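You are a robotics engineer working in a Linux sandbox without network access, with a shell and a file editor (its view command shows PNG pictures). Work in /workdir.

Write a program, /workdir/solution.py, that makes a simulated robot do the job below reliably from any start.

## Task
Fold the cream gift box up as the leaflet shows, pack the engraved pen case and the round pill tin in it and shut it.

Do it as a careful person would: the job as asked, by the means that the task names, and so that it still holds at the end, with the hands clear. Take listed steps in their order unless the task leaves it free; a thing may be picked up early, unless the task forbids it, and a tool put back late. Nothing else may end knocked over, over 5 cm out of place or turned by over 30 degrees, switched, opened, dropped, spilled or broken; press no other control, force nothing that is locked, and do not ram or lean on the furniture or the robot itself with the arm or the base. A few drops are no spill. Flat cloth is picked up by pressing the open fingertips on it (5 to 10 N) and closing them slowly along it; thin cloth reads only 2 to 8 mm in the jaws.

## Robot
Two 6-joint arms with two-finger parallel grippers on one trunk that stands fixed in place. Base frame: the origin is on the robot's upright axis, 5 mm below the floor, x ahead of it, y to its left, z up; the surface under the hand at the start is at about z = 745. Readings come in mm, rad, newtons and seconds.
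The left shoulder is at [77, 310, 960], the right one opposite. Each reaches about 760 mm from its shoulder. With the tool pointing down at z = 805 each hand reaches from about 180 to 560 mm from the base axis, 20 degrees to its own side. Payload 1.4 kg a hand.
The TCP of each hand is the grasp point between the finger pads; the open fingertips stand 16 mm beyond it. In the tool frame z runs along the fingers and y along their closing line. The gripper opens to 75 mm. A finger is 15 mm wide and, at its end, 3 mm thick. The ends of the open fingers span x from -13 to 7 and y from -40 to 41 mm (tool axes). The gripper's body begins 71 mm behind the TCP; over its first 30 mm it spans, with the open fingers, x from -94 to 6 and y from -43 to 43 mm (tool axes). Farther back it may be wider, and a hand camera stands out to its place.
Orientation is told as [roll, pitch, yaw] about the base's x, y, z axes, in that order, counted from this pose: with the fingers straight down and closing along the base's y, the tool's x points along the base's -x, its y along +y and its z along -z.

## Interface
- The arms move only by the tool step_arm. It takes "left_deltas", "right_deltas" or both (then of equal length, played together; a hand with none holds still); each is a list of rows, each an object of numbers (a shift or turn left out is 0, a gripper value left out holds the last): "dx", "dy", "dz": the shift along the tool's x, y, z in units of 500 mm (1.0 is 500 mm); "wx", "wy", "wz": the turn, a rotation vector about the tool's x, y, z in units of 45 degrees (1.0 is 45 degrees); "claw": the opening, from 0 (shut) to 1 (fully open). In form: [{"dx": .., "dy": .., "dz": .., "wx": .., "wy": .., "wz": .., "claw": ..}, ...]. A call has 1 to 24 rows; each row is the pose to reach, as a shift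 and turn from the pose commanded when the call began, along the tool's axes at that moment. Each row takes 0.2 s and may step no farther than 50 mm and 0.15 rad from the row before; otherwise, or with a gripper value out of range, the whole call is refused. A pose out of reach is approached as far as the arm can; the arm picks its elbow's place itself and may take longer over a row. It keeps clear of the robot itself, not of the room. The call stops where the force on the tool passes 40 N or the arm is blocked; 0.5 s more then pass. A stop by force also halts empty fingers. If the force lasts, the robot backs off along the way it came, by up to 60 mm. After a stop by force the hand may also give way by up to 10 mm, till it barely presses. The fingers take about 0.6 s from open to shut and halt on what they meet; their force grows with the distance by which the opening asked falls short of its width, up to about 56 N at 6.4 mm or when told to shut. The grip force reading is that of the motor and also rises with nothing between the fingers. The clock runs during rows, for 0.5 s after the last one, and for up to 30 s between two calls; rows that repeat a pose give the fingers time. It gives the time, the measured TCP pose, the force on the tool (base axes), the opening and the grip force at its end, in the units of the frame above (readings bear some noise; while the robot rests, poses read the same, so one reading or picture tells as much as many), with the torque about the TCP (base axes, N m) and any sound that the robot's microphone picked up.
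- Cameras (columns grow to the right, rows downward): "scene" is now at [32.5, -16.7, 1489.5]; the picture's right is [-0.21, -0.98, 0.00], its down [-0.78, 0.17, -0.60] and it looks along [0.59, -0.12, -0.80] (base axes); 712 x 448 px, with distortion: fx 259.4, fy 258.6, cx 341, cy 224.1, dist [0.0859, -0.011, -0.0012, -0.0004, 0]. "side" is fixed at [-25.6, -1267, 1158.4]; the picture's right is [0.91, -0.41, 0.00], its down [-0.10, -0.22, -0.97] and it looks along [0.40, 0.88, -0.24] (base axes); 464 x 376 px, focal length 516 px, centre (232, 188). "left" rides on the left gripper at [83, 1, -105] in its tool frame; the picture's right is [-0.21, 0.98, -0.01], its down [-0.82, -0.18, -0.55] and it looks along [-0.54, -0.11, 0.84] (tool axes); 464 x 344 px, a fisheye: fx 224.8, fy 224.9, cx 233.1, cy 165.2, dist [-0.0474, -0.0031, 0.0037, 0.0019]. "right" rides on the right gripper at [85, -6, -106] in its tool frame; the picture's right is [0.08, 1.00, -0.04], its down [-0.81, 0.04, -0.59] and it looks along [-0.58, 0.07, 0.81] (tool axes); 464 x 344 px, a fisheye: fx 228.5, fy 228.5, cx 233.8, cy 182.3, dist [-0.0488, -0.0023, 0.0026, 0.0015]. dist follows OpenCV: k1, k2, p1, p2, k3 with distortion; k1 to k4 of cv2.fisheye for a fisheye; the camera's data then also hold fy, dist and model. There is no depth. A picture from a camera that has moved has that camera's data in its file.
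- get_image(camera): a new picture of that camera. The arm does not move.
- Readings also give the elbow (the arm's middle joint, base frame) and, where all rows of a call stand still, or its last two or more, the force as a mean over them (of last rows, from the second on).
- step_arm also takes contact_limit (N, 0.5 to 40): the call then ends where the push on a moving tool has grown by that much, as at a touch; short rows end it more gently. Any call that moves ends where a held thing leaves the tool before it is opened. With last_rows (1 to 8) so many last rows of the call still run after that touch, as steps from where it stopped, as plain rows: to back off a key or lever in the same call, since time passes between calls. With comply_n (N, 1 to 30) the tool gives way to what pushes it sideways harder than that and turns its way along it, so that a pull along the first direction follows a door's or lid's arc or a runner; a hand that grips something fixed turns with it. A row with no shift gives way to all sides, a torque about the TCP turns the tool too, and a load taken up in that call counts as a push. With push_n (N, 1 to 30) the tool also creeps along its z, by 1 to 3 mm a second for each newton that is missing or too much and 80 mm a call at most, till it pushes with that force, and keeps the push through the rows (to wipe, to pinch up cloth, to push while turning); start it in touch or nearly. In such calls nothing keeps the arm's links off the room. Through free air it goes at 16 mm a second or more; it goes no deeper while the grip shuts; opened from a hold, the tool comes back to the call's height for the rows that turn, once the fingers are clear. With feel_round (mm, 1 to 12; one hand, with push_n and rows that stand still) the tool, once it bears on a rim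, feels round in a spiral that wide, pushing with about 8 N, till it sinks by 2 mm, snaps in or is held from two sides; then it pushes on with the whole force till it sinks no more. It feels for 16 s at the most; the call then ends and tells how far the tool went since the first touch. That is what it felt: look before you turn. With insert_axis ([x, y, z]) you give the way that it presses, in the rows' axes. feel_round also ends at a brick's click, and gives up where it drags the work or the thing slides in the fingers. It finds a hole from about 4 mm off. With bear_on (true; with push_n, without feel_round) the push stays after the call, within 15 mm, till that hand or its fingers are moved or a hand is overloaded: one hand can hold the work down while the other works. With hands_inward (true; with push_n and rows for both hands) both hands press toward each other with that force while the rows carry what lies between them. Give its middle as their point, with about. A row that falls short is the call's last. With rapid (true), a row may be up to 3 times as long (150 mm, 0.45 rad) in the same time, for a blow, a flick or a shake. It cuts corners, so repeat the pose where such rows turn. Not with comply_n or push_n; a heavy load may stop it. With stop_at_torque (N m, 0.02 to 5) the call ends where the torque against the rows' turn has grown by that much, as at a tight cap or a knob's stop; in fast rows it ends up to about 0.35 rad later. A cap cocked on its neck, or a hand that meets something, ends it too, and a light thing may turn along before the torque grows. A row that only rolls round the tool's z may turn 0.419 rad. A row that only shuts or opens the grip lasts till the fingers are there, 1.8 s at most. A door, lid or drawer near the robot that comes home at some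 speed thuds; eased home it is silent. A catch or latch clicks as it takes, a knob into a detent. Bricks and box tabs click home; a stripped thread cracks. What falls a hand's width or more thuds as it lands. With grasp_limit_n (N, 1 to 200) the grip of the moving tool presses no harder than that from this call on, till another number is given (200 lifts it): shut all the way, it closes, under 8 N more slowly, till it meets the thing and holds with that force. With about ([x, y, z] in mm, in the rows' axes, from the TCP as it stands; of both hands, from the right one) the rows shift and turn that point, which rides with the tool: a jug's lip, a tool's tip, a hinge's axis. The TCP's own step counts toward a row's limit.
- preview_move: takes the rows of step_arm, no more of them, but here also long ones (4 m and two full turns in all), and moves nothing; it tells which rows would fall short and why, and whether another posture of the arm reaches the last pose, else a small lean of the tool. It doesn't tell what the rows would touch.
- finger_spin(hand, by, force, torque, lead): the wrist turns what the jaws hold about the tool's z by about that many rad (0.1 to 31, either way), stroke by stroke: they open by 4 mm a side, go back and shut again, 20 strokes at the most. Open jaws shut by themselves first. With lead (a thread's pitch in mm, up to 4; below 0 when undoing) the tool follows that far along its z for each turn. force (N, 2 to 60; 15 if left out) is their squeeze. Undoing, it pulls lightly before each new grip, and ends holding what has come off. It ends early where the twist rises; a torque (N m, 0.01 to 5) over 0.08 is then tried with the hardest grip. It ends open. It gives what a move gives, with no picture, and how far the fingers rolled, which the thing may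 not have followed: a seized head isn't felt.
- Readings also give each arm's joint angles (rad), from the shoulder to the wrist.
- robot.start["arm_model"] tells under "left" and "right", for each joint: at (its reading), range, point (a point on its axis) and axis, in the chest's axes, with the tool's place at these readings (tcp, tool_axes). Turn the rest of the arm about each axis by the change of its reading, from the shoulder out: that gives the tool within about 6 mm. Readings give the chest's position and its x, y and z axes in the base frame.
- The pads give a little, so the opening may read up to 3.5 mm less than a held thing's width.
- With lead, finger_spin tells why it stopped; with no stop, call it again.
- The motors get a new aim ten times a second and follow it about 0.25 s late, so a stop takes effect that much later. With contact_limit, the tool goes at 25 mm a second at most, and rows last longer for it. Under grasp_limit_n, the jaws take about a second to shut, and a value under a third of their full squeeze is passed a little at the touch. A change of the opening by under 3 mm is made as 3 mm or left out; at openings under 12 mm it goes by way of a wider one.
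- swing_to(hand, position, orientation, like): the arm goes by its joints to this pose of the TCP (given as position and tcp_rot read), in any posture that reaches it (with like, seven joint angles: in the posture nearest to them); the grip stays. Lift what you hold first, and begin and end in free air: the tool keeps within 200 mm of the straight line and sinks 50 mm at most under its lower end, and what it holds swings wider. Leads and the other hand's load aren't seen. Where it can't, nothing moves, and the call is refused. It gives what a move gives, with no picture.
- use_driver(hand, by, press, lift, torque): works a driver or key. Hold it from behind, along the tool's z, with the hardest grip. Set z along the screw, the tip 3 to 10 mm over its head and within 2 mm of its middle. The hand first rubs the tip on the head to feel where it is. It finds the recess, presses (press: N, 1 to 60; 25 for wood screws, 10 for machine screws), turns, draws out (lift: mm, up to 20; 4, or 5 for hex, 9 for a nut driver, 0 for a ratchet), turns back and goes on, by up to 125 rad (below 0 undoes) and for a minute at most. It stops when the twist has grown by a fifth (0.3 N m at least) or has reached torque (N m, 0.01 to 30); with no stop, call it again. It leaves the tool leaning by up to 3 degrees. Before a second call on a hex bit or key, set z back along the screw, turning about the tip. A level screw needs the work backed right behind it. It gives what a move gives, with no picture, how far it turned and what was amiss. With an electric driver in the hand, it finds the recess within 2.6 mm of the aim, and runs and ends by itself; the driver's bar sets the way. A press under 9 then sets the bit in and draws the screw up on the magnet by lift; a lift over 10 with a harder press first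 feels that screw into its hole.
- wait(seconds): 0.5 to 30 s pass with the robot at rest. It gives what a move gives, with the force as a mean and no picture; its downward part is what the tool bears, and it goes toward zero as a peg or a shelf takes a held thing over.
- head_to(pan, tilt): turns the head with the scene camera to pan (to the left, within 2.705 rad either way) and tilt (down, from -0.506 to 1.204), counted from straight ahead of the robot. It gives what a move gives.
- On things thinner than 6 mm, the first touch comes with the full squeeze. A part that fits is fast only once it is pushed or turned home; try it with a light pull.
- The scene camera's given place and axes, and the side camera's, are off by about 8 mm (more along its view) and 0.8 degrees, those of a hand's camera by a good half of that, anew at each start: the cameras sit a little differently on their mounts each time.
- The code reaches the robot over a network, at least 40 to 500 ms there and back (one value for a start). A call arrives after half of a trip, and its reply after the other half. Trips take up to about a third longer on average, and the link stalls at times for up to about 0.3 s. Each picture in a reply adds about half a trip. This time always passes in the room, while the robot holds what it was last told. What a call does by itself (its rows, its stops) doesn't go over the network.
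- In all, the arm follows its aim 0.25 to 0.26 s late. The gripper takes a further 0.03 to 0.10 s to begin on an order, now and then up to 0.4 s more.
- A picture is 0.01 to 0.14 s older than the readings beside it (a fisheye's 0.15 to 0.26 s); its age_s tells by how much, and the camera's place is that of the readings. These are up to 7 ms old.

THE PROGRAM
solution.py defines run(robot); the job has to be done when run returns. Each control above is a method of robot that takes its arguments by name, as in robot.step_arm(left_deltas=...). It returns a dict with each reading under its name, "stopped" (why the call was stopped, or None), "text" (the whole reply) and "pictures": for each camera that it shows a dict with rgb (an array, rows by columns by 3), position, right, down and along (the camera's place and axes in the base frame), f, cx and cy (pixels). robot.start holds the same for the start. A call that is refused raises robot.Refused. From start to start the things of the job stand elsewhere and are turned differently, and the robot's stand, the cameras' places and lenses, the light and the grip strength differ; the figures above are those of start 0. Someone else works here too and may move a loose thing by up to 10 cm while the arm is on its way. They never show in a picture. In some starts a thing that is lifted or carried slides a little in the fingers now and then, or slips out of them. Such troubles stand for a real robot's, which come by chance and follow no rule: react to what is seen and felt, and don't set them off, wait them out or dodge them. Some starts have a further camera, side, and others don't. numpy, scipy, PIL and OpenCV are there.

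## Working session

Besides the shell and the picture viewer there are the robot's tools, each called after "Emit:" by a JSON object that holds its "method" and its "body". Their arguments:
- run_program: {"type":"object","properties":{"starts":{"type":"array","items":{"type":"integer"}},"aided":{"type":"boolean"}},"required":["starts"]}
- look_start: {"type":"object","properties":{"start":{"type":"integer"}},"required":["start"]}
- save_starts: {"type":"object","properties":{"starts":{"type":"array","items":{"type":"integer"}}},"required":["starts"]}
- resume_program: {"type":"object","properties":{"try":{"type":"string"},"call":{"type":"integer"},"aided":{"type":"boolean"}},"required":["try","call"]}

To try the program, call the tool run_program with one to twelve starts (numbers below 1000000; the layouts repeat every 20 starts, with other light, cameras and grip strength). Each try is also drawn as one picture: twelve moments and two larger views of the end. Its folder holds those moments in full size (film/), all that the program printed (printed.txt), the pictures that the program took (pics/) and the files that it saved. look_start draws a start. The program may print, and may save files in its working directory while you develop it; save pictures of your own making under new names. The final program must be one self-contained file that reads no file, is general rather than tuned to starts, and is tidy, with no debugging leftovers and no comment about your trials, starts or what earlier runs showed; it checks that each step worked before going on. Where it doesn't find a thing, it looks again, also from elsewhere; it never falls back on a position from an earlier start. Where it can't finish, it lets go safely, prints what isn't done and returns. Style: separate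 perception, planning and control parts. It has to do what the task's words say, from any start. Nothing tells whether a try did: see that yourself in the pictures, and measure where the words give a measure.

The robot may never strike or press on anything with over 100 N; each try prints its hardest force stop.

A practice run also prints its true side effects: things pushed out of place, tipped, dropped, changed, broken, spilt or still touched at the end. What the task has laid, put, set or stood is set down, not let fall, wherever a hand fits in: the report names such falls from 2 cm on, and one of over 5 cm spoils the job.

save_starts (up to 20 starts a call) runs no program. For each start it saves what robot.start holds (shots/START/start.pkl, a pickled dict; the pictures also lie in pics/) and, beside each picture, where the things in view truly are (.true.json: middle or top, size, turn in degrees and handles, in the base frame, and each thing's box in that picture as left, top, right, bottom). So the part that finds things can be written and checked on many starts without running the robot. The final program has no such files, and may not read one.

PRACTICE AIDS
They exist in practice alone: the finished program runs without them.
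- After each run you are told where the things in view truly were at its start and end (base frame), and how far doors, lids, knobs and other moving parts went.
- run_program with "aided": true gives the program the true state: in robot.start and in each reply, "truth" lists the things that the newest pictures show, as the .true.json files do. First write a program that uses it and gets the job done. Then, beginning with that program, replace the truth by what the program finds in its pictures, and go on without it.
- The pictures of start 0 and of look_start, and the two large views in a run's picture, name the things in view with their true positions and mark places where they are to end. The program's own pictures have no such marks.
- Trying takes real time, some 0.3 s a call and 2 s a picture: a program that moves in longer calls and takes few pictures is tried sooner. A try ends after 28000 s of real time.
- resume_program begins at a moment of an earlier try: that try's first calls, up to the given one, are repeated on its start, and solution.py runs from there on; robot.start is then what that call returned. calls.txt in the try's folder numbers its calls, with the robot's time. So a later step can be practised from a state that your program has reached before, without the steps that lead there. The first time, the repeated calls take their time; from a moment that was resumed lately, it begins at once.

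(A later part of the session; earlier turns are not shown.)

```bash
cd /workdir; cat dev/shape.py dev/ctl.py
```

```text
def beads(start, end, count, radius):
    return np.column_stack([np.linspace(start, end, count), np.full(count, float(radius))])


def finger_balls(side):
    rows = []
    for depth, count in ((3, 2), (14, 3), (28, 4), (45, 4), (65, 4)):
        half = 1.5 + 0.115 * depth
        rows.append(beads([7 - half, side * half, 16 - depth], [half - 8 - 1.05 * depth, side * half, 16 - depth], count, half))
    return np.vstack(rows + [[[-92, side * 9, -56, 10]]])


FINGER_BALLS = np.vstack([finger_balls(1), finger_balls(-1)])
FINGERS = len(FINGER_BALLS)
HAND_BALLS = np.vstack([beads([x, -29, -86], [x, 29, -86], 3, 19) for x in (-8, -44, -80)]
                       + [beads([-44, 0, -120], [-44, 0, -180], 3, 34), beads([0, 0, -150], [62, 0, -120], 4, 10),
                          [[88, 0, -112, 21]]])


def hand_balls(pos, rot, gap):
    balls = np.vstack([FINGER_BALLS, HAND_BALLS])
    balls[:FINGERS, 1] += np.sign(balls[:FINGERS, 1]) * gap / 2
    balls[:, :3] = pos + balls[:, :3] @ rot.T
    return balls


def arm_balls(hand, q, gap):
    """The arm's shape as balls (x, y, z, radius), the fingers first."""
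    points, axes, pos, rot = chain(hand, q)
    shoulder, elbow, cuff, wrist = points[1:5]
    knee = elbow + turn(axes[1], q[1] + q[2] - np.pi / 2) @ [0, 0, 60]
    motor = wrist + axes[4] * (55 if hand == "left" else -55)
    return np.vstack([hand_balls(pos, rot, gap), beads(motor, cuff, 3, 38), beads(cuff, knee, 7, 32),
                      beads(elbow, (elbow + shoulder) / 2, 3, 48)])


CARD = 3.2
STRIP = 2 * CARD
TABS = (0.15, 0.41)


class Panel:
    """A flat part of the blank. Its axes: x away from its crease, y along it, z to the box's inside."""

    def __init__(self, parent, hinge, out, outline):
        self.parent = parent
        self.hinge = np.array([*hinge, 0.0])
        self.axes = np.column_stack([[*out, 0], np.cross(EZ, [*out, 0]), EZ]).astype(float)
        outline = (np.array(outline, float) - hinge) @ self.axes[:2, :2]
        middle = outline - outline.mean(0)
        self.outline = outline[np.argsort(np.arctan2(middle[:, 1], middle[:, 0]))]
        self.length = self.outline[:, 0].max()


def cut_panels(width, depth, height):
    """The blank's panels, with x across the box and y toward its front wall."""
    a, b, h = width / 2, depth / 2, height
    lid, flap, rim, wing = -b - h, -b - h - depth + 10, b + h + STRIP, a - 4.3
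    ear, ear_end, tall = b - 3.3, b - 3 + 0.313 * width, a + h - 1.5

    def both(*points):
        return [(s * x, y) for x, y in points for s in (1, -1)]

    panels = {"base": Panel(None, (0, 0), (1, 0), both((a, b), (a, -b))),
              "front": Panel("base", (0, b), (0, 1), both((a, b), (a, b + h))),
              "top": Panel("front", (0, b + h), (0, 1), both((a - 3, b + h), (a - 3, rim))),
              "inner": Panel("top", (0, rim), (0, 1), both((a - 3, rim), (a - 5, rim + h - 0.4))),
              "back": Panel("base", (0, -b), (0, -1), both((a - 2, -b), (a - 2, lid))),
              "lid": Panel("back", (0, lid), (0, -1), both((wing, lid), (wing, flap))),
              "flap": Panel("lid", (0, flap), (0, -1), both((a - 10, flap), (a - 21.5, flap - h + 9)))}
    for s, mark in ((1, "+"), (-1, "-")):
        for name, parent, hinge, out, outline in (
                ("side", "base", (a, 0), (1, 0), [(a, ear), (a + h, ear), (a + h, -ear), (a, -ear)]),
                ("front ear", "side" + mark, (a + h / 2, ear), (0, 1),
                 [(a + 3, ear), (a + 3, ear_end), (tall - 10, ear_end), (tall, ear_end - 20), (tall, ear)]),
                ("back ear", "side" + mark, (a + h / 2, -ear), (0, -1),
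                 [(a + 3, -ear), (a + 3, lid - 2), (tall - 10, lid - 2), (tall, lid + 19), (tall, -ear)]),
                ("wing", "lid", (wing, (lid + flap) / 2), (1, 0),
                 [(wing, lid - 3), (wing + 19, lid - 15), (wing + h - 8.5, lid - 47), (wing + h - 8.5, flap + 23),
                  (wing, flap + 7.5)])):
            panels[name + mark] = Panel(parent, *(np.multiply(p, (s, 1)) for p in (hinge, out, outline)))
    return panels


class Box:
    """The blank: its size, where its base lies, and each crease's angle in degrees."""

    def __init__(self, size, origin, yaw, angles=None, panels=None):
        self.size, self.origin, self.yaw = np.array(size, float), np.array(origin, float), yaw
        self.rot = turn(EZ, yaw)
        self.panels = panels or cut_panels(*size)
        self.angles = {**dict.fromkeys(self.panels, 0.0), **(angles or {})}
        tipped, arm = self.rot @ turn(EX, -np.radians(self.angles["base"])), EY * self.size[1] / 2
        self.frames = {"base": (self.origin + EZ * CARD / 2 + (tipped - self.rot) @ arm, tipped)}

    def folded(self, angles):
        return Box(self.size, self.origin, self.yaw, {**self.angles, **angles}, self.panels)

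    def toward(self, other, share):
        angles = {name: a + (other.angles[name] - a) * share for name, a in self.angles.items()}
        return Box(self.size, self.origin + (other.origin - self.origin) * share,
                   self.yaw + (other.yaw - self.yaw) * share, angles, self.panels)

    def placed(self, origin, yaw):
        return Box(self.size, origin, yaw, self.angles, self.panels)

    def frame(self, name):
        if name not in self.frames:
            panel = self.panels[name]
            parent = self.panels[panel.parent]
            origin, rot = self.frame(panel.parent)
            flat = rot @ parent.axes.T
            self.frames[name] = (origin + flat @ (panel.hinge - parent.hinge),
                                 flat @ panel.axes @ turn(EY, -np.radians(self.angles[name])))
        return self.frames[name]

    def point(self, name, local):
        origin, rot = self.frame(name)
        return origin + np.asarray(local, float) @ rot.T

    def corners(self, name):
        outline = self.panels[name].outline
        return self.point(name, np.column_stack([outline, np.zeros(len(outline))]))

    def slabs(self):
        return [np.vstack([self.corners(name) + self.frame(name)[1][:, 2] * side for side in (CARD / 2, -CARD / 2)])
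                for name in self.panels]

    def hit(self, eye, points):
        """At what share of the way from the eye to each point the card is first met."""
        nearest = np.full(points.shape[:-1], np.inf)
        for name, panel in self.panels.items():
            origin, rot = self.frame(name)
            start, ways = (eye - origin) @ rot, (points - eye) @ rot + 1e-9
            shares = (np.array([CARD / 2, -CARD / 2]) - start[2]) / ways[..., 2:]
            inside = beyond(start[:2] + shares[..., None] * ways[..., None, :2], panel.outline) < 0
            nearest = np.minimum(nearest, np.where(inside & (shares > 0), shares, np.inf).min(-1))
        return nearest

    def distance(self, name, points):
        origin, rot = self.frame(name)
        return plate_distance((points - origin) @ rot, self.panels[name].outline) - CARD / 2


class Thing:
    """A flat thing with rounded ends: its length, width and height, and the middle of its underside."""

    def __init__(self, size, centre=(400, 0, 745), yaw=0.0):
        self.size, self.centre, self.yaw = np.array(size, float), np.array(centre, float), yaw
        self.rot, self.round = turn(EZ, yaw), size[0] == size[1]
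        self.reach = self.rot[:, 0] * (size[0] - size[1]) / 2
        middle = self.centre + EZ * (size[2] - size[1] / 2)
        self.balls = beads(middle - self.reach, middle + self.reach, 1 if self.round else 7, size[1] / 2 + 3)

    def placed(self, centre, yaw):
        return Thing(self.size, centre, yaw)

    def corners(self):
        angles = np.arange(20) * np.pi / 10
        ring = np.column_stack([np.cos(angles), np.sin(angles), 0 * angles]) * (self.size[1] / 2 - 1)
        return np.vstack([self.centre + ring + end * self.reach + EZ * self.size[2] * level for end in (1, -1) for level in (0.35, 0.85)])


THINGS = {"pen case": Thing((140, 34, 20)), "pill tin": Thing((54, 54, 19))}


def beyond(flat, outline):
    """How far points lie outside a convex, anticlockwise outline (below 0 inside)."""
    edges = np.roll(outline, -1, 0) - outline
    normals = edges[:, ::-1] * [1, -1] / np.linalg.norm(edges, axis=1)[:, None]
    return (flat @ normals.T - (outline * normals).sum(1)).max(-1)


def plate_distance(local, outline):
    return np.hypot(np.maximum(beyond(local[..., :2], outline), 0), local[..., 2])


TIP = np.array([0.0, 0.0, 16.0])
OPENING = 75.0


class Stopped(Exception):
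    """A move was cut short."""


class Aim:
    """Where a hand is to be: the point between its fingertips, its axes, opening and push."""

    def __init__(self, tip, rot, gap=0.0, push=(0.0, 0.0, 0.0)):
        self.tip, self.rot = np.array(tip, float), rot
        self.gap, self.push = float(gap), np.array(push, float)

    def but(self, **changes):
        return Aim(**{**vars(self), **changes})

    def moved(self, shift):
        return self.but(tip=self.tip + shift)

    def toward(self, other, share):
        return Aim(self.tip + (other.tip - self.tip) * share,
                   self.rot @ from_rotvec(rotvec(self.rot.T @ other.rot) * share),
                   self.gap + (other.gap - self.gap) * share,
                   self.push + (other.push - self.push) * share)


class Arms:
    """Moves the fingertips along true paths, allowing for the joints' errors, friction and give."""

    STIFFNESS = np.array([80.0, 80.0, 80.0, 40.0, 10.0, 10.0]) * 1000
    FRICTION = np.array([0.0045, 0.014, 0.009, 0.007, 0.009, 0.008])
    DROOP = np.array([0.0, 0.0, 0.002, 0.0, 0.0, 0.0])

    def __init__(self, robot):
        self.robot = robot
        self.model = {h: ArmModel(h) for h in HANDS}
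        self.sent = {h: (np.array(robot.start[h + "_position"]), from_rpy(robot.start[h + "_tcp_rot"])) for h in HANDS}
        self.drive = {h: np.zeros(6) for h in HANDS}
        self.trim = {h: np.zeros(6) for h in HANDS}
        self.read(robot.start)
        self.aim = {h: self.at(h) for h in HANDS}

    def read(self, reply):
        self.reply = reply
        self.q = {h: np.delete(reply[h + "_joint angles"], 2) for h in HANDS}

    def strain(self, hand):
        return inverse(hand, *self.sent[hand])[0] - self.q[hand]

    def at(self, hand):
        pos, rot = self.model[hand].pose(self.q[hand], np.tanh(self.strain(hand) / 0.004))
        return Aim(pos + rot @ TIP, rot, np.clip(self.reply[hand + "_finger_gap"], 0, OPENING))

    def joints(self, hand, aim):
        return self.model[hand].joints(aim.tip - aim.rot @ TIP, aim.rot)[0]

    def spring(self, hand):
        """The fingertips' stiffness in N/mm."""
        arms = levers(hand, self.q[hand], TIP)
        return np.linalg.inv(arms.T @ (arms / self.STIFFNESS[:, None]))

    def aim_at(self, hand, q, gap):
        pos, rot = self.model[hand].pose(q)
        return Aim(pos + rot @ TIP, rot, gap)

    def _commands(self, hand, aims):
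        before, out = self.joints(hand, self.aim[hand]), []
        for aim in aims:
            q = self.joints(hand, aim)
            self.drive[hand] = np.clip(self.drive[hand] + (q - before) / 0.002, -1, 1)
            before = q
            q = q + self.drive[hand] * (self.FRICTION + self.model[hand].play) - self.DROOP + self.trim[hand]
            q = q + levers(hand, q, TIP) @ aim.push / self.STIFFNESS
            out.append((*forward(hand, q), aim.gap))
        self.aim[hand] = aims[-1]
        return out

    def move(self, ways, step=30.0, rest=0, **options):
        """Plays the hands' lists of aims together; step is the longest row in mm."""
        ways = {h: list(w) if isinstance(w, (list, tuple)) else [w] for h, w in ways.items()}
        legs = max(map(len, ways.values()))
        ways = {h: [self.aim[h]] + w + w[-1:] * (legs - len(w)) for h, w in ways.items()}
        aims = {h: [] for h in ways}
        for i in range(legs):
            count = int(np.ceil(max(max(np.linalg.norm(w[i + 1].tip - w[i].tip) / step, 1,
                                        np.linalg.norm(rotvec(w[i].rot.T @ w[i + 1].rot)) / min(0.1, step / 100),
                                        abs(w[i + 1].gap - w[i].gap) / 25,
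                                        np.linalg.norm(w[i + 1].push - w[i].push) / 2.5) for w in ways.values())))
            for h, w in ways.items():
                aims[h] += [w[i].toward(w[i + 1], (k + 1) / count) for k in range(count)]
        self.play({h: a + a[-1:] * rest for h, a in aims.items()}, **options)

    def travel(self, routes):
        """Moves the hands through free air along lists of joint angles, with an opening each."""
        aims = {h: [] for h in routes}
        for h, (route, gap) in routes.items():
            for q0, q1 in zip(route, route[1:]):
                count = int(max(np.abs(q1 - q0)[:3].sum() / 0.085, np.abs(q1 - q0).sum() / 0.14)) + 1
                aims[h] += [self.aim_at(h, q, gap) for q in np.linspace(q0, q1, count + 1)[1:]]
        count = max(map(len, aims.values()))
        self.play({h: [a[min((k + 1) * len(a) // count, len(a) - 1)] for k in range(-1, count)] for h, a in aims.items()})

    def play(self, aims, **options):
        rows = {h: self._commands(h, a) for h, a in aims.items()}
        for first in range(0, max(map(len, rows.values())), 24):
            call = {h + "_deltas": self._relative(h, r[first:first + 24]) for h, r in rows.items()}
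            self.read(self.robot.step_arm(**call, **options))
            short = [h for h in rows if h + " hand out of reach" in self.reply["text"]]
            if self.reply["stopped"] or short:
                for h in rows:
                    if self.reply["stopped"] or h in short:
                        self.sent[h] = forward(h, self.q[h] + self.drive[h] * self.FRICTION * (not self.reply["stopped"]))
                    self.aim[h] = self.at(h).but(gap=self.aim[h].gap)
                raise Stopped(self.reply["stopped"] or [l for l in self.reply["text"].split('\n') if 'out of reach' in l])

    def settle(self, hand):
        """Makes the robot's commanded pose agree with the one kept here, which a stop upsets."""
        pos, rot = self.sent[hand]
        self.read(self.robot.swing_to(hand=hand, position=pos.tolist(), orientation=to_rpy(rot).tolist()))

    def _relative(self, hand, commands):
        pos0, rot0 = self.sent[hand]
        self.sent[hand] = commands[-1][:2]
        names = ("dx", "dy", "dz", "wx", "wy", "wz", "claw")
        return [dict(zip(names, map(float, [*rot0.T @ (pos - pos0) / 500, *rotvec(rot0.T @ rot) / (np.pi / 4),
                                            np.clip(gap / OPENING, 0, 1)]))) for pos, rot, gap in commands]


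def pointing(z, y):
    z = unit(z)
    y = unit(y - z * np.dot(y, z))
    return np.column_stack([np.cross(y, z), y, z])
```

```bash
cd /workdir; cat dev/plan.py
```

```text
from itertools import product
ENOUGH = 25.0
READY = np.array([-0.3, 0.05, 1.25, 1.25, 1.57, 0.0])


def other(hand):
    return HANDS[hand == "left"]


def tilt(axis, degrees):
    return turn(axis, np.radians(degrees))


class Stroke:
    """A way for one hand: key aims with the box's shape at each, and the panels it may touch."""

    def __init__(self, hand, keys, touch=(), cost=0.0, **details):
        self.hand, self.keys, self.touch, self.cost = hand, keys, touch, cost
        self.aims = [aim for aim, _ in keys]
        self.margin, self.balls = -np.inf, None
        vars(self).update(details)


class Planner:
    """Picks the ways that keep the arms within their ranges and clear of everything."""

    DECK_EDGE, DECK_MIDDLE, DECK_HALF = 170.0, 822.0, 33.0

    def __init__(self, arms):
        self.arms = arms
        self.leaflet = None
        self.things = {}

    def room(self, balls, box, touch=()):
        p, r = balls[:, :3], balls[:, 3]
        deck = np.hypot(np.maximum(p[:, 0] - self.DECK_EDGE, 0), np.maximum(abs(p[:, 2] - self.DECK_MIDDLE) - self.DECK_HALF, 0))
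        gaps = {"deck": (deck - r).min() - 12}
        if self.leaflet is not None:
            origin, rot, outline = self.leaflet
            gaps["leaflet"] = (plate_distance((p - origin) @ rot, outline) - r).min() - 5
        if box is not None:
            slack = np.where(np.arange(len(r)) < FINGERS, 10.0, 0.0) - r
            gaps["table"] = (p[:, 2] - box.origin[2] + slack)[r > 4].min() * 1.5
            for name in box.panels:
                gaps[name] = (box.distance(name, p) + slack)[FINGERS * (name in touch):].min()
        for name, thing in self.things.items():
            gaps[name] = apart(balls[FINGERS * (name in touch):], thing)
        self.why = min(gaps, key=gaps.get)
        return min(gaps.values())

    def reach(self, hand, aim):
        q, spare = self.arms.model[hand].joints(aim.tip - aim.rot @ TIP, aim.rot)
        sent = q + levers(hand, q, TIP) @ aim.push / Arms.STIFFNESS if aim.push.any() else q
        play = min((np.minimum(q, sent) - JOINT_RANGE[:, 0]).min(), (JOINT_RANGE[:, 1] - np.maximum(q, sent)).min())
        return q, sent, min((play - 0.03) * 200, (spare - 3) * 1.5)

    def rate(self, stroke, floor=0.0):
        poses, margin, shapes = [], ENOUGH, []
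        for aim in stroke.aims:
            poses.append(self.reach(stroke.hand, aim))
            margin = min(margin, poses[-1][2]); stroke.why = 'reach'
            if margin < floor:
                return False
        for (aim, box), (q, sent, _) in zip(stroke.keys, poses):
            shapes.append(arm_balls(stroke.hand, q, aim.gap))
            m = self.room(shapes[-1], box, stroke.touch)
            if m < margin: margin, stroke.why = m, self.why
            if sent is not q:
                shapes.append(arm_balls(stroke.hand, sent, aim.gap))
                m = self.room(shapes[-1], None) + 5
                if m < margin: margin, stroke.why = m, 'sent ' + self.why
            if margin < floor:
                return False
        stroke.margin, stroke.balls = margin, np.vstack(shapes)
        stroke.balls = stroke.balls[stroke.balls[:, 3] > 4]
        return True

    def ranked(self, strokes, count=1):
        best = []
        for stroke in sorted(strokes, key=lambda s: s.cost):
            floor = best[-1].margin - best[-1].cost + stroke.cost if len(best) == count else 0.0
            if floor >= ENOUGH:
                break
            if self.rate(stroke, max(floor, 0.0)):
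                best = sorted(best + [stroke], key=lambda s: s.cost - s.margin)[:count]
        return best

    def pair(self, works, holds):
        best, score = None, -np.inf
        holds = self.ranked(holds, 60)
        for work, hold in product(self.ranked(works, 25), holds):
            margin = min(work.margin, hold.margin)
            twist = max(abs(np.cross(aim.tip - hold.aims[1].tip, aim.push)[2]) for aim in work.aims)
            cost = work.cost + hold.cost + twist / 50
            if work.hand != hold.hand and margin - cost > score:
                margin = min(margin, apart(work.balls, hold.balls) - 12)
                if margin > 0 and margin - cost > score:
                    best, score = (work, hold, margin), margin - cost
        return best

    def route(self, hand, goal, gap, box, blocker):
        """Joint angles from where the hand is to a goal, round the box and the other arm."""
        start = self.arms.joints(hand, self.arms.aim[hand])

        def clear(q):
            balls = arm_balls(hand, q, gap)
            return min(self.room(balls, box), apart(balls, blocker) - 12)

        needed = min(ENOUGH, clear(start) - 2, clear(goal) - 2)

        def free(q0, q1):
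            return all(clear(q) >= needed for q in np.linspace(q0, q1, int(np.abs(q1 - q0) @ [16, 16, 12, 8, 7, 4]) + 2))

        if free(start, goal):
            return [start, goal]
        chance = np.random.default_rng(0)
        for spread in np.linspace(0.1, 0.8, 300):
            lift = np.array([0, -1.0, 0, 0, 0, 0]) * spread
            vias = [np.clip(start + (goal - start) * share + lift + chance.normal(size=6) * spread * 0.7,
                            JOINT_RANGE[:, 0] + 0.3, JOINT_RANGE[:, 1] - 0.1) for share in np.sort(chance.random(2))]
            route = [start, *vias, goal]
            if min(map(clear, vias)) >= needed and all(map(free, route, route[1:])):
                return route
        return None


def apart(one, two):
    square = (one[:, :3] ** 2).sum(1)[:, None] + (two[:, :3] ** 2).sum(1) - 2 * one[:, :3] @ two[:, :3].T
    return (np.sqrt(np.maximum(square, 0)) - one[:, 3:] - two[:, 3]).min()


def holds(shapes, spots, force):
    """Shut fingers pressing on the blank at one of the spots (x, y in the base's axes, and a cost)."""
    box = shapes[0]
    for hand, (x, y, cost), lean, swing in product(HANDS, spots, (20, 30, 42), (0, 30, 60, -30)):
        side = 1 if hand == "left" else -1
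        rot = tilt(EZ, side * swing) @ tilt(EX, -side * lean) @ TOOL_DOWN
        down = Aim(box.origin + box.rot @ [x, y, CARD], rot, 0, -force * EZ)
        above = Aim(down.tip - rot[:, 2] * 30 + EZ * 30, rot)
        yield Stroke(hand, [(above, box)] + [(down, shape) for shape in shapes], flat_panels(shapes), cost + (lean > 40) * force / 2)


def flat_panels(shapes):
    return [name for name in shapes[0].panels if all(s.corners(name)[:, 2].max() < s.origin[2] + 6 for s in shapes)]


def rolls(box, name, wanted):
    """One fingertip on a flat panel beside its crease and one against its edge roll it up."""
    panel = box.panels[name]
    origin, axes = box.folded({name: 0}).frame(name)
    edge = panel.outline[panel.outline[:, 0] > panel.length - 1, 1]
    middle, half = edge.mean(), np.ptp(edge) / 2
    for hand, along, sign, top in product(HANDS, (0, 0.25, -0.25, 0.55, -0.55), (1, -1), range(wanted, 27, -6)):
        if name == "inner" and abs(along) > 0.1:
            continue

        def pose(angle, lift, span, gap, force=0.0, along=along, sign=sign):
            rot = axes @ tilt(EY, -angle)
            foot = origin + axes @ [-2, middle + along * half, CARD / 2 + lift]
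            return Aim(foot + rot[:, 0] * span / 2, rot @ pointing(-EZ, sign * EX), gap, -force * EZ)

        span = panel.length + 8
        keys = [(pose(-4, 30, span, span), box), (pose(-4, 0, span, span, 24), box),
                (pose(top, 0, span - 7, span - 7, 20), box.folded({name: top})),
                (pose(top - 12, 40, span + 9, span + 9), box.folded({name: top / 2}))]
        yield Stroke(hand, keys, flat_panels([box.folded({name: 0})]), abs(along) * 4 + (wanted - top) / 2, pose=pose, top=top)


def bearing(box, name, along, face, depth):
    """Where a fingertip is when the finger, whose face runs along `face`, bears on a panel's outside."""
    origin, axes = box.frame(name)
    edge = origin + axes @ [box.panels[name].length, along, -CARD / 2]
    return edge + depth * (face if face @ axes[:, 2] < 0 else -axes[:, 0])


def course(box, name, stations, spacing=2.0):
    """Shapes that lead through the stations' angles, in even steps of the panel's edge."""
    shapes, edge = [box], [box.panels[name].length, 0, 0]
    for angles in stations:
        start, end = shapes[-1], shapes[-1].folded(angles)
        count = int(1.15 * np.linalg.norm(end.point(name, edge) - start.point(name, edge)) / spacing) + 1
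        shapes += [start.toward(end, (k + 1) / count) for k in range(count)]
    return shapes


def slope(box, name):
    """How far a panel has turned from flat, together with the panels that it hangs on."""
    return box.angles[name] + slope(box, box.panels[name].parent) if name != "base" else box.angles[name]


def flat_axes(box, name):
    return box.rot @ box.panels[name].axes


def hooks(shapes, name, offsets):
    """One finger hooks under a lifted panel's edge and pushes it through a course."""
    box, axes = shapes[0], flat_axes(shapes[0], name)
    depth = min(box.panels[name].length / 4, bearing(box, name, 0, -EZ, 0)[2] - box.origin[2] - 2)
    rest = box.toward(shapes[-1], 0.45)
    for hand, along, sign, lean, cant in product(HANDS, offsets, (1, -1), (10, 18, 26), (0, 15, -15, 30, -30)):
        rot = axes @ tilt(EY, lean) @ tilt(EX, cant) @ pointing(-EZ, sign * EX)

        def key(shape, force, along=along, sign=sign, lean=lean, rot=rot):
            tip = bearing(shape, name, along, axes @ tilt(EY, lean) @ -EZ, depth) + EZ * 6 * abs(rot[2, 0])
            jam = np.interp(slope(shape, name), (35, 55, 75), (12 - lean / 5, 4, 0)) * (force > 0)
            return Aim(tip - rot[:, 1] * sign * 25, rot, 50, shape.frame(name)[1] @ [-jam, 0, force])

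        ready, clear = key(box, 0).moved(axes[:, 0] * 9), key(rest, 0).moved(axes[:, 0] * 5)
        keys = [(ready.moved(EZ * 35), box), (ready, box)] + [(key(s, 8), s) for s in shapes[::-len(shapes) // 3][::-1]]
        keys += [(clear, rest), (clear.moved(EZ * 45), rest)]
        yield Stroke(hand, keys, flat_panels([box]) + [name], abs(along) / 20 + abs(cant) / 10 + (26 - lean) / 2, key=key, shapes=shapes, name=name)


def curls(shapes):
    """One fingertip rolls the inner wall over into the box while the other finger stays outside."""
    box, axes = shapes[0], flat_axes(shapes[0], "inner")
    home = box.folded(dict.fromkeys(("front", "top", "inner"), 90))
    for hand, sign, cant in product(HANDS, (1, -1), (0, 15, -15)):
        def key(shape, force, gap=None, sign=sign, cant=cant):
            angle = slope(shape, "inner")
            gap = np.interp(angle, (100, 160), (30, 66)) if gap is None else gap
            rot = axes @ tilt(EY, np.interp(angle, (60, 130), (35, 0))) @ tilt(EX, cant) @ pointing(-EZ, sign * EX)
            tip = shape.point("inner", [box.panels["inner"].length - 16, 0, -CARD / 2 - np.interp(angle, (120, 180), (3, 0))])
            return Aim(tip + rot[:, 1] * sign * gap / 2, rot, gap, force * shape.frame("inner")[1][:, 2])

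        ready = key(box, 0).moved(axes[:, 0] * 14)
        keys = [(ready.moved(EZ * 40), box), (ready, box)] + [(key(s, 10), s) for s in shapes[::-len(shapes) // 3][::-1]]
        keys += [(key(home, 0, 10), home), (key(home, 0, 30).moved(EZ * 70), home)]
        yield Stroke(hand, keys, ("base", "front", "top", "inner"), abs(cant) / 5, key=key, shapes=shapes, name="inner", home=home)


def pinches(name, grips, shapes, depth, pushes=None, cost=0.0, touch=(), inset=0.0):
    """Shut fingers carry a panel through some shapes. A grip is a point, the fingers' way and a cost."""
    pushes = pushes or [np.zeros(3)] * len(shapes)
    for hand, sign, (point, way, extra) in product(HANDS, (1, -1), grips):
        local = pointing([*way, 0], sign * EZ)

        def key(shape, gap, back=0.0, push=(0, 0, 0), point=point, local=local):
            origin, axes = shape.frame(name)
            return Aim(origin + axes @ ([*point, inset] - local[:, 2] * back), axes @ local, gap, push)

        keys = [(key(shapes[0], 28, depth + 25), shapes[0]), (key(shapes[0], 28), shapes[0])]
        keys += [(key(s, CARD, 0, push), s) for s, push in zip(shapes[1:], pushes[1:])] + [(key(shapes[-1], 24, depth + 25), shapes[-1])]
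        yield Stroke(hand, keys, (name, shapes[0].panels[name].parent, *touch), cost + extra, key=key, shapes=shapes, pushes=pushes)


def ear_pinches(box, name):
    panel = box.panels[name]
    up = panel.axes[0, 1] * np.sign(panel.hinge[0])
    top = (panel.outline[:, 1] * up).max()
    grips = [((panel.length - 14, up * (top - 19)), (-np.sin(slant), -up * np.cos(slant)), abs(slant) * 10) for slant in (0, 0.25, 0.5, -0.2)]
    shapes = [box.folded({panel.parent: 87, name: angle}) for angle in (box.angles[name], 45, 90, 134, 80)]
    return pinches(name, grips, shapes, 19)


def edge_grips(box, name, depth, offsets=(0,)):
    return [((box.panels[name].length - depth, along), (-np.cos(slant), np.sin(slant)), abs(slant) * 10 + abs(along) / 20)
            for slant in (0, 0.3, -0.3, 0.6, -0.6) for along in offsets]
```

```bash
cd /workdir; cat dev/act.py dev/e19.py
```

```text
class Failed(Exception):
    """A step can't be done or didn't work."""


class Hands:
    """Carries out the planned strokes."""

    def __init__(self, arms, planner):
        self.arms, self.planner = arms, planner
        self.box = self.hold = None

    def go(self, hand, aim):
        arms = self.arms
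        blocker = arm_balls(other(hand), arms.q[other(hand)], arms.aim[other(hand)].gap)
        route = self.planner.route(hand, arms.joints(hand, aim), aim.gap, self.box, blocker)
        if route is None:
            raise Failed("no free way for the " + hand + " hand")
        arms.travel({hand: (route, aim.gap)})

    def park(self, *hands):
        for hand in hands or HANDS:
            if np.abs(self.arms.q[hand] - READY).max() > 0.1:
                self.go(hand, self.arms.aim_at(hand, READY, self.arms.aim[hand].gap))

    def begin(self, work, hold):
        self.hold = hold
        self.go(hold.hand, hold.aims[0])
        self.go(work.hand, work.aims[0])
        self.arms.move({hold.hand: [hold.aims[1].but(push=np.zeros(3)), hold.aims[1]]}, step=10)

    def end(self, work, hold):
        self.arms.move({hold.hand: [hold.aims[1].but(push=np.zeros(3)), hold.aims[0]]}, step=15)
        self.hold = None
        self.park(work.hand, hold.hand)

    def roll(self, stroke, length):
        arms, hand, pose = self.arms, stroke.hand, stroke.pose
        axis = unit(rotvec(pose(10, 0, 0, 0).rot @ pose(0, 0, 0, 0).rot.T))
        gap = span = length + 8
        level = -np.degrees(3.0 / span)

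        def inner_share():
            return 0.5 - 1000 * (axis @ arms.reply[hand + "_torque"]) / span / max(arms.reply[hand + "_ft_force"][2], 5)

        def rock(level, force, step):
            for _ in range(6):
                o.append(f'{level:.1f}:{inner_share():.1f}')
                if (inner_share() > 0.7) == (step > 0):
                    break
                level += step
                arms.move({hand: pose(level, 0, span, gap, force)})
            return level

        self.go(hand, stroke.aims[0]); o = self.o = []
        arms.move({hand: [pose(level, 0, span, gap), pose(level, 0, span, gap, 10)]}, step=5)
        level = rock(level, 10, 0.9)
        gap = span = length - 1.5
        arms.play({hand: [pose(level, 0, g, g, 10) for g in (length + 4.8, length + 1.6, gap, gap)]}); o.append(st(hand, stroke))
        level -= 0.8
        arms.move({hand: pose(level, 0, span, gap, 27)})
        level = rock(rock(level, 27, -0.8), 27, 0.45)
        arms.play({hand: [pose(level, 0, span, span - 8, 27)]}, grasp_limit_n=17); o.append(st(hand, stroke))
        for k, angle in enumerate((8, 20, stroke.top)):
            arms.move({hand: pose(angle, 0, span, span - 11.5 - 3.2 * k, 27 - k)}, step=4, rest=8 * (k == 2), grasp_limit_n=18 + k / 2); o.append((round(angle), *st(hand, stroke)))
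        print('roll', robot.n, *o[-4:])
        arms.move({hand: pose(stroke.top * 0.6, 0, span, arms.aim[hand].gap, 16)}, step=6)
        arms.play({hand: [pose(stroke.top * 0.6, 0, span + 8, span + 8, force) for force in (12, 8, 4, 0)]}, grasp_limit_n=200)
        arms.move({hand: stroke.aims[-1]}, step=12)

    def recover(self):
        arms = self.arms
        for hand in HANDS:
            here = arms.at(hand)
            if here.tip[2] < self.box.origin[2] + 280:
                here.gap = min(here.gap + 12, OPENING) if here.gap > 1 else 0
                arms.move({hand: [here, here, here.moved(25 * EZ - 25 * here.rot[:, 2])]}, step=10, grasp_limit_n=200)
            arms.settle(hand)

    def braced(self, hand, aims, **options):
        """Moves the working hand while the holding hand takes up a share of its sideways push."""
        if self.hold is None:
            return self.arms.move({hand: aims}, **options)
        held = self.hold.aims[1]
        self.arms.move({hand: aims, other(hand): [held.but(push=held.push - aim.push * [0.55, 0.55, 0]) for aim in aims]}, **options)

    def follow(self, work, limit, stride=10.0):
        """Pushes a panel through its course, raising the force as far as the card needs."""
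        arms, hand, shapes = self.arms, work.hand, work.shapes
        tips = np.array([work.key(shape, 0).tip for shape in shapes])
        run = np.r_[0, np.cumsum(np.linalg.norm(np.diff(tips, axis=0), axis=1))]
        self.braced(hand, [work.aims[1], work.key(shapes[0], 0), work.key(shapes[0], 1)], step=6)
        at, force, stalls, o = 0, 2.5, 0, []
        while stalls < 2 and run[-1] - run[at] > 2:
            ahead = min(np.searchsorted(run, run[at] + stride), len(run) - 1)
            self.braced(hand, [work.key(shapes[i], force) for i in ((at + ahead + 1) // 2, ahead)], step=8)
            passed = ((arms.at(hand).tip - tips) * np.gradient(tips, axis=0)).sum(1) > 0
            reached = next((i for i in range(max(at - 4, 0), len(run)) if not passed[i]), len(run) - 1)
            gained = run[reached] - run[at]
            stalls += gained < 2 and force >= limit
            force = float(np.clip(force + np.clip((run[ahead] - run[at] - gained) * 0.17, -2.5, 2), 1, limit))
            at = reached; o.append(f"{slope(shapes[at], work.name):.0f}:{robot.T[work.name]['now']:.0f} d{np.linalg.norm(tips[at] - arms.at(hand).tip):.0f} f{force:.0f};")
        print('follow', *o)
        return force

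    def push(self, work):
        arms, hand, shapes = self.arms, work.hand, work.shapes
        force = self.follow(work, 16)
        self.braced(hand, [work.key(shapes[-1], force)], rest=12); show('over')
        self.braced(hand, [work.key(shapes[len(shapes) * 7 // 8], force / 2), work.key(shapes[len(shapes) * 3 // 4], 0)] + work.aims[-2:], step=8)

    def curl(self, work):
        arms, hand = self.arms, work.hand
        force = self.follow(work, 20)
        for share in np.linspace(0, 1, 6):
            shape = work.shapes[-1].toward(work.home, share)
            gap = (work.key(work.home, 0, 0).tip - work.key(shape, 0, 0).tip) @ flat_axes(shape, "inner")[:, 0] + 3 * CARD
            arms.move({hand: work.key(shape, 0, gap).but(push=-max(force, 12) * EZ)}); show('sq', [hand])
        arms.move({hand: work.key(work.home, 0, 10).but(gap=0)}, rest=5); show('shut', [hand])
        arms.move({hand: [arms.aim[hand].but(gap=30)] * 3 + [work.aims[-1]]}, step=12); show('off')

    def pinch(self, work, dwell=(-2,)):
        arms, hand, shapes, pushes = self.arms, work.hand, work.shapes, work.pushes
        arms.move({hand: work.aims[1]}, step=8, rest=1)
        arms.move({hand: work.aims[1].but(gap=0)}, rest=1); show('pinch', [hand])
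        for i in range(1, len(shapes)):
            way = [work.key(shapes[i - 1].toward(shapes[i], share), 0, 0, pushes[i - 1] * (1 - share) + pushes[i] * share)
                   for share in np.linspace(0, 1, 9)[1:]]
            self.braced(hand, way, step=10, rest=14 * (i - len(shapes) in dwell)); show('turn', [hand])
        arms.move({hand: [work.key(shapes[-1], 24)] * 3 + work.aims[-1:]}, step=10)
def scoops(box, name, lifted, shapes, depth, pushes=None):
    axes = flat_axes(box, name)
    for s in pinches(name, edge_grips(box, name, depth, (0, 30, -30)), [lifted] + shapes, depth, pushes):
        grip = s.aims[1]; up = lifted.frame(name)[1][:, 2]
        along = (grip.tip - lifted.frame(name)[0]) @ axes[:, 1]
        edge = box.point(name, [box.panels[name].length, along, 0]); edge[2] = box.origin[2] + 2.5 + 7 * abs(grip.rot[2, 0])
        low = [grip.but(tip=edge + axes[:, 0] * out + up * 14) for out in (12, -10)]
        mid = box.toward(lifted, 0.5)
        s.scoop = [low[0], low[0].but(push=-1.5 * EZ), low[1].but(push=-1.5 * EZ),
                   grip.but(tip=bearing(mid, name, along, -lifted.frame(name)[1][:, 0], depth) + up * 14), grip.moved(up * 12.4)]
        s.keys = [(low[0].moved(40 * EZ), box), (low[1], box)] + s.keys[1:]; s.grip = grip
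        s.aims = [a for a, _ in s.keys]
        yield s
def scoop(w):
    for a in w.scoop: A.move({w.hand: a}, step=7)
    A.move({w.hand: w.grip.but(gap=8)}, step=5)
    w.aims[1] = w.grip.but(gap=0); Hn.pinch(w)
def arrange(make):
    b = Hn.box
    poses = [b.placed([x, y, Z], d(w)) for x, y, w in product((335, 350, 365, 380, 410), (0, 50, 100), (8, 0, -8, -16, -24))]
    for c in [b] + sorted(poses, key=lambda c: np.linalg.norm(c.origin - b.origin) + 200 * abs(c.yaw - b.yaw)):
        s = P.ranked(make(c))
        if s and s[0].margin > (3 if c is b else 10): break
    if c is not b:
        s = P.ranked(carries(b, c))[0]; desc(s); print('to', c.origin, np.degrees(c.yaw))
        Hn.go(s.hand, s.aims[0]); Hn.pinch(s, ()); Hn.box = c; Hn.park(); look()
def carries(box, goal):
    for name in ('side+', 'side-'):
        yield from pinches(name, edge_grips(box, name, 22, (0, 35, -35)), [box.toward(goal, k) for k in (0, 0.5, 1)], 22)
def ear_pinches(box, name, most):
    panel = box.panels[name]
    up = panel.axes[0, 1] * np.sign(panel.hinge[0])
    top = (panel.outline[:, 1] * up).max()
    grips = [((panel.length - 9, up * (top - 22)), (-np.sin(slant), -up * np.cos(slant)), abs(slant - 0.3) * 10) for slant in (0, 0.15, 0.3, 0.5)]
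    shapes = [box] + [box.folded({panel.parent: 87, name: angle}) for angle in (50, 105, most, 92)]
    return pinches(name, grips, shapes, 22)
def presses(box):
    for hand, sign in product(HANDS, (1, -1)):
        down = Aim(box.point('inner', [-CARD / 2, 0, 1]), box.rot @ pointing(-EZ, sign * EX), 70, box.rot @ [0, -3, -30])
        yield Stroke(hand, [(Aim(down.tip + 40 * EZ, down.rot, 70), box), (down, box)], ('front', 'top', 'inner', 'front ear+', 'front ear-'))
def do_wall(name, spots, most, b=None):
    b = b or Hn.box; c = course(b, name, [{name: 75}, {name: 130}, {name: most}])
    do(Hn.push, hooks(c, name, (20, -20, 50, -50)), holds([b, c[-1]], spots, 22))
_show = show
def show(t='', hs=()):
    if t not in ('turn', 'pinch') or max(x['now'] for x in robot.T.values() if 'now' in x) > 120: _show(t, hs)
def desc(*ss): print(' plan', *[(s.hand[0], round(s.margin), s.why) for s in ss])
def run(rob):
    setup(rob, 2, (196, 163, 47), 738.6); b = look()
    for n, s, most in (('side+', 1, 178), ('side-', -1, 167)):
        if Hn.box.angles[n] < 60: do_roll(n, 34, 9); do_wall(n, [(s * u, v, 0) for u in (0, -30) for v in (-35, 0, 35)], most)
    for n, most in (('front ear+', 155), ('front ear-', 160), ('back ear+', 155), ('back ear-', 157)):
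        if Hn.box.angles[n] < 60: arrange(lambda b: ear_pinches(b, n, most)); do(Hn.pinch, ear_pinches(Hn.box, n, most), holds([Hn.box], [(0, -200, 0), (0, 160, 0)], 10))
    F = lambda *rows: [dict(zip(('front', 'top', 'inner'), r)) for r in rows]
    spots = [(0, v, (30 - v) / 20) for v in (30, 0, -30)]
    if Hn.box.angles['front'] < 25:
        do_roll('inner', 34, 9); b = Hn.box
        c = [b.folded(a) for a in F((20, 5, 16), (50, 5, 14), (88, 5, 14), (48, 0, 5))]
        do(scoop, scoops(b, 'inner', c[0], c[1:], 22, [f * s.frame('front')[1][:, 2] for f, s in zip((0, 1, 3, 0), c)]), holds([b, c[2]], spots, 20))
    if Hn.box.angles['top'] < 35:
        def tops(b):
            depth = b.panels['inner'].length + 4.5
            c = [b.folded({'inner': 4})] + [b.folded(a) for a in F((35, 45, 4), (24, 110, 4), (36, 64, 4))]
            return pinches('inner', edge_grips(b, 'inner', depth)[:1], c, depth, [f * s.frame('front')[1][:, 2] for f, s in zip((0, -5, -7, 0), c)], touch=['front'])
        arrange(tops); do(Hn.pinch, tops(Hn.box), holds([Hn.box], [(0, -104, 0)], 18))
    b = Hn.box; assert slope(b, 'inner') > 85
    c = course(b, 'inner', F((72, 66, 13), (86, 80, 26), (86, 92, 45)))
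    do(Hn.curl, curls(c), holds([b, c[-1]], spots, 15)); assert Hn.box.angles['inner'] > 80
    s = P.ranked(presses(Hn.box))[0]; desc(s); h = s.hand; Hn.go(h, s.aims[0]); A.move({h: s.aims[1].but(push=0 * EZ)}, step=8)
    for k in (0.2, 0.4, 0.55, 0.7, 0.85, 1):
        A.move({h: s.aims[1].but(push=s.aims[1].push * k)}, rest=1); show(30 * k, [h])
        if 'click' in A.reply['text']: break
    A.move({h: [s.aims[1].but(push=0 * EZ), s.aims[0]]}); Hn.park(); look()
```

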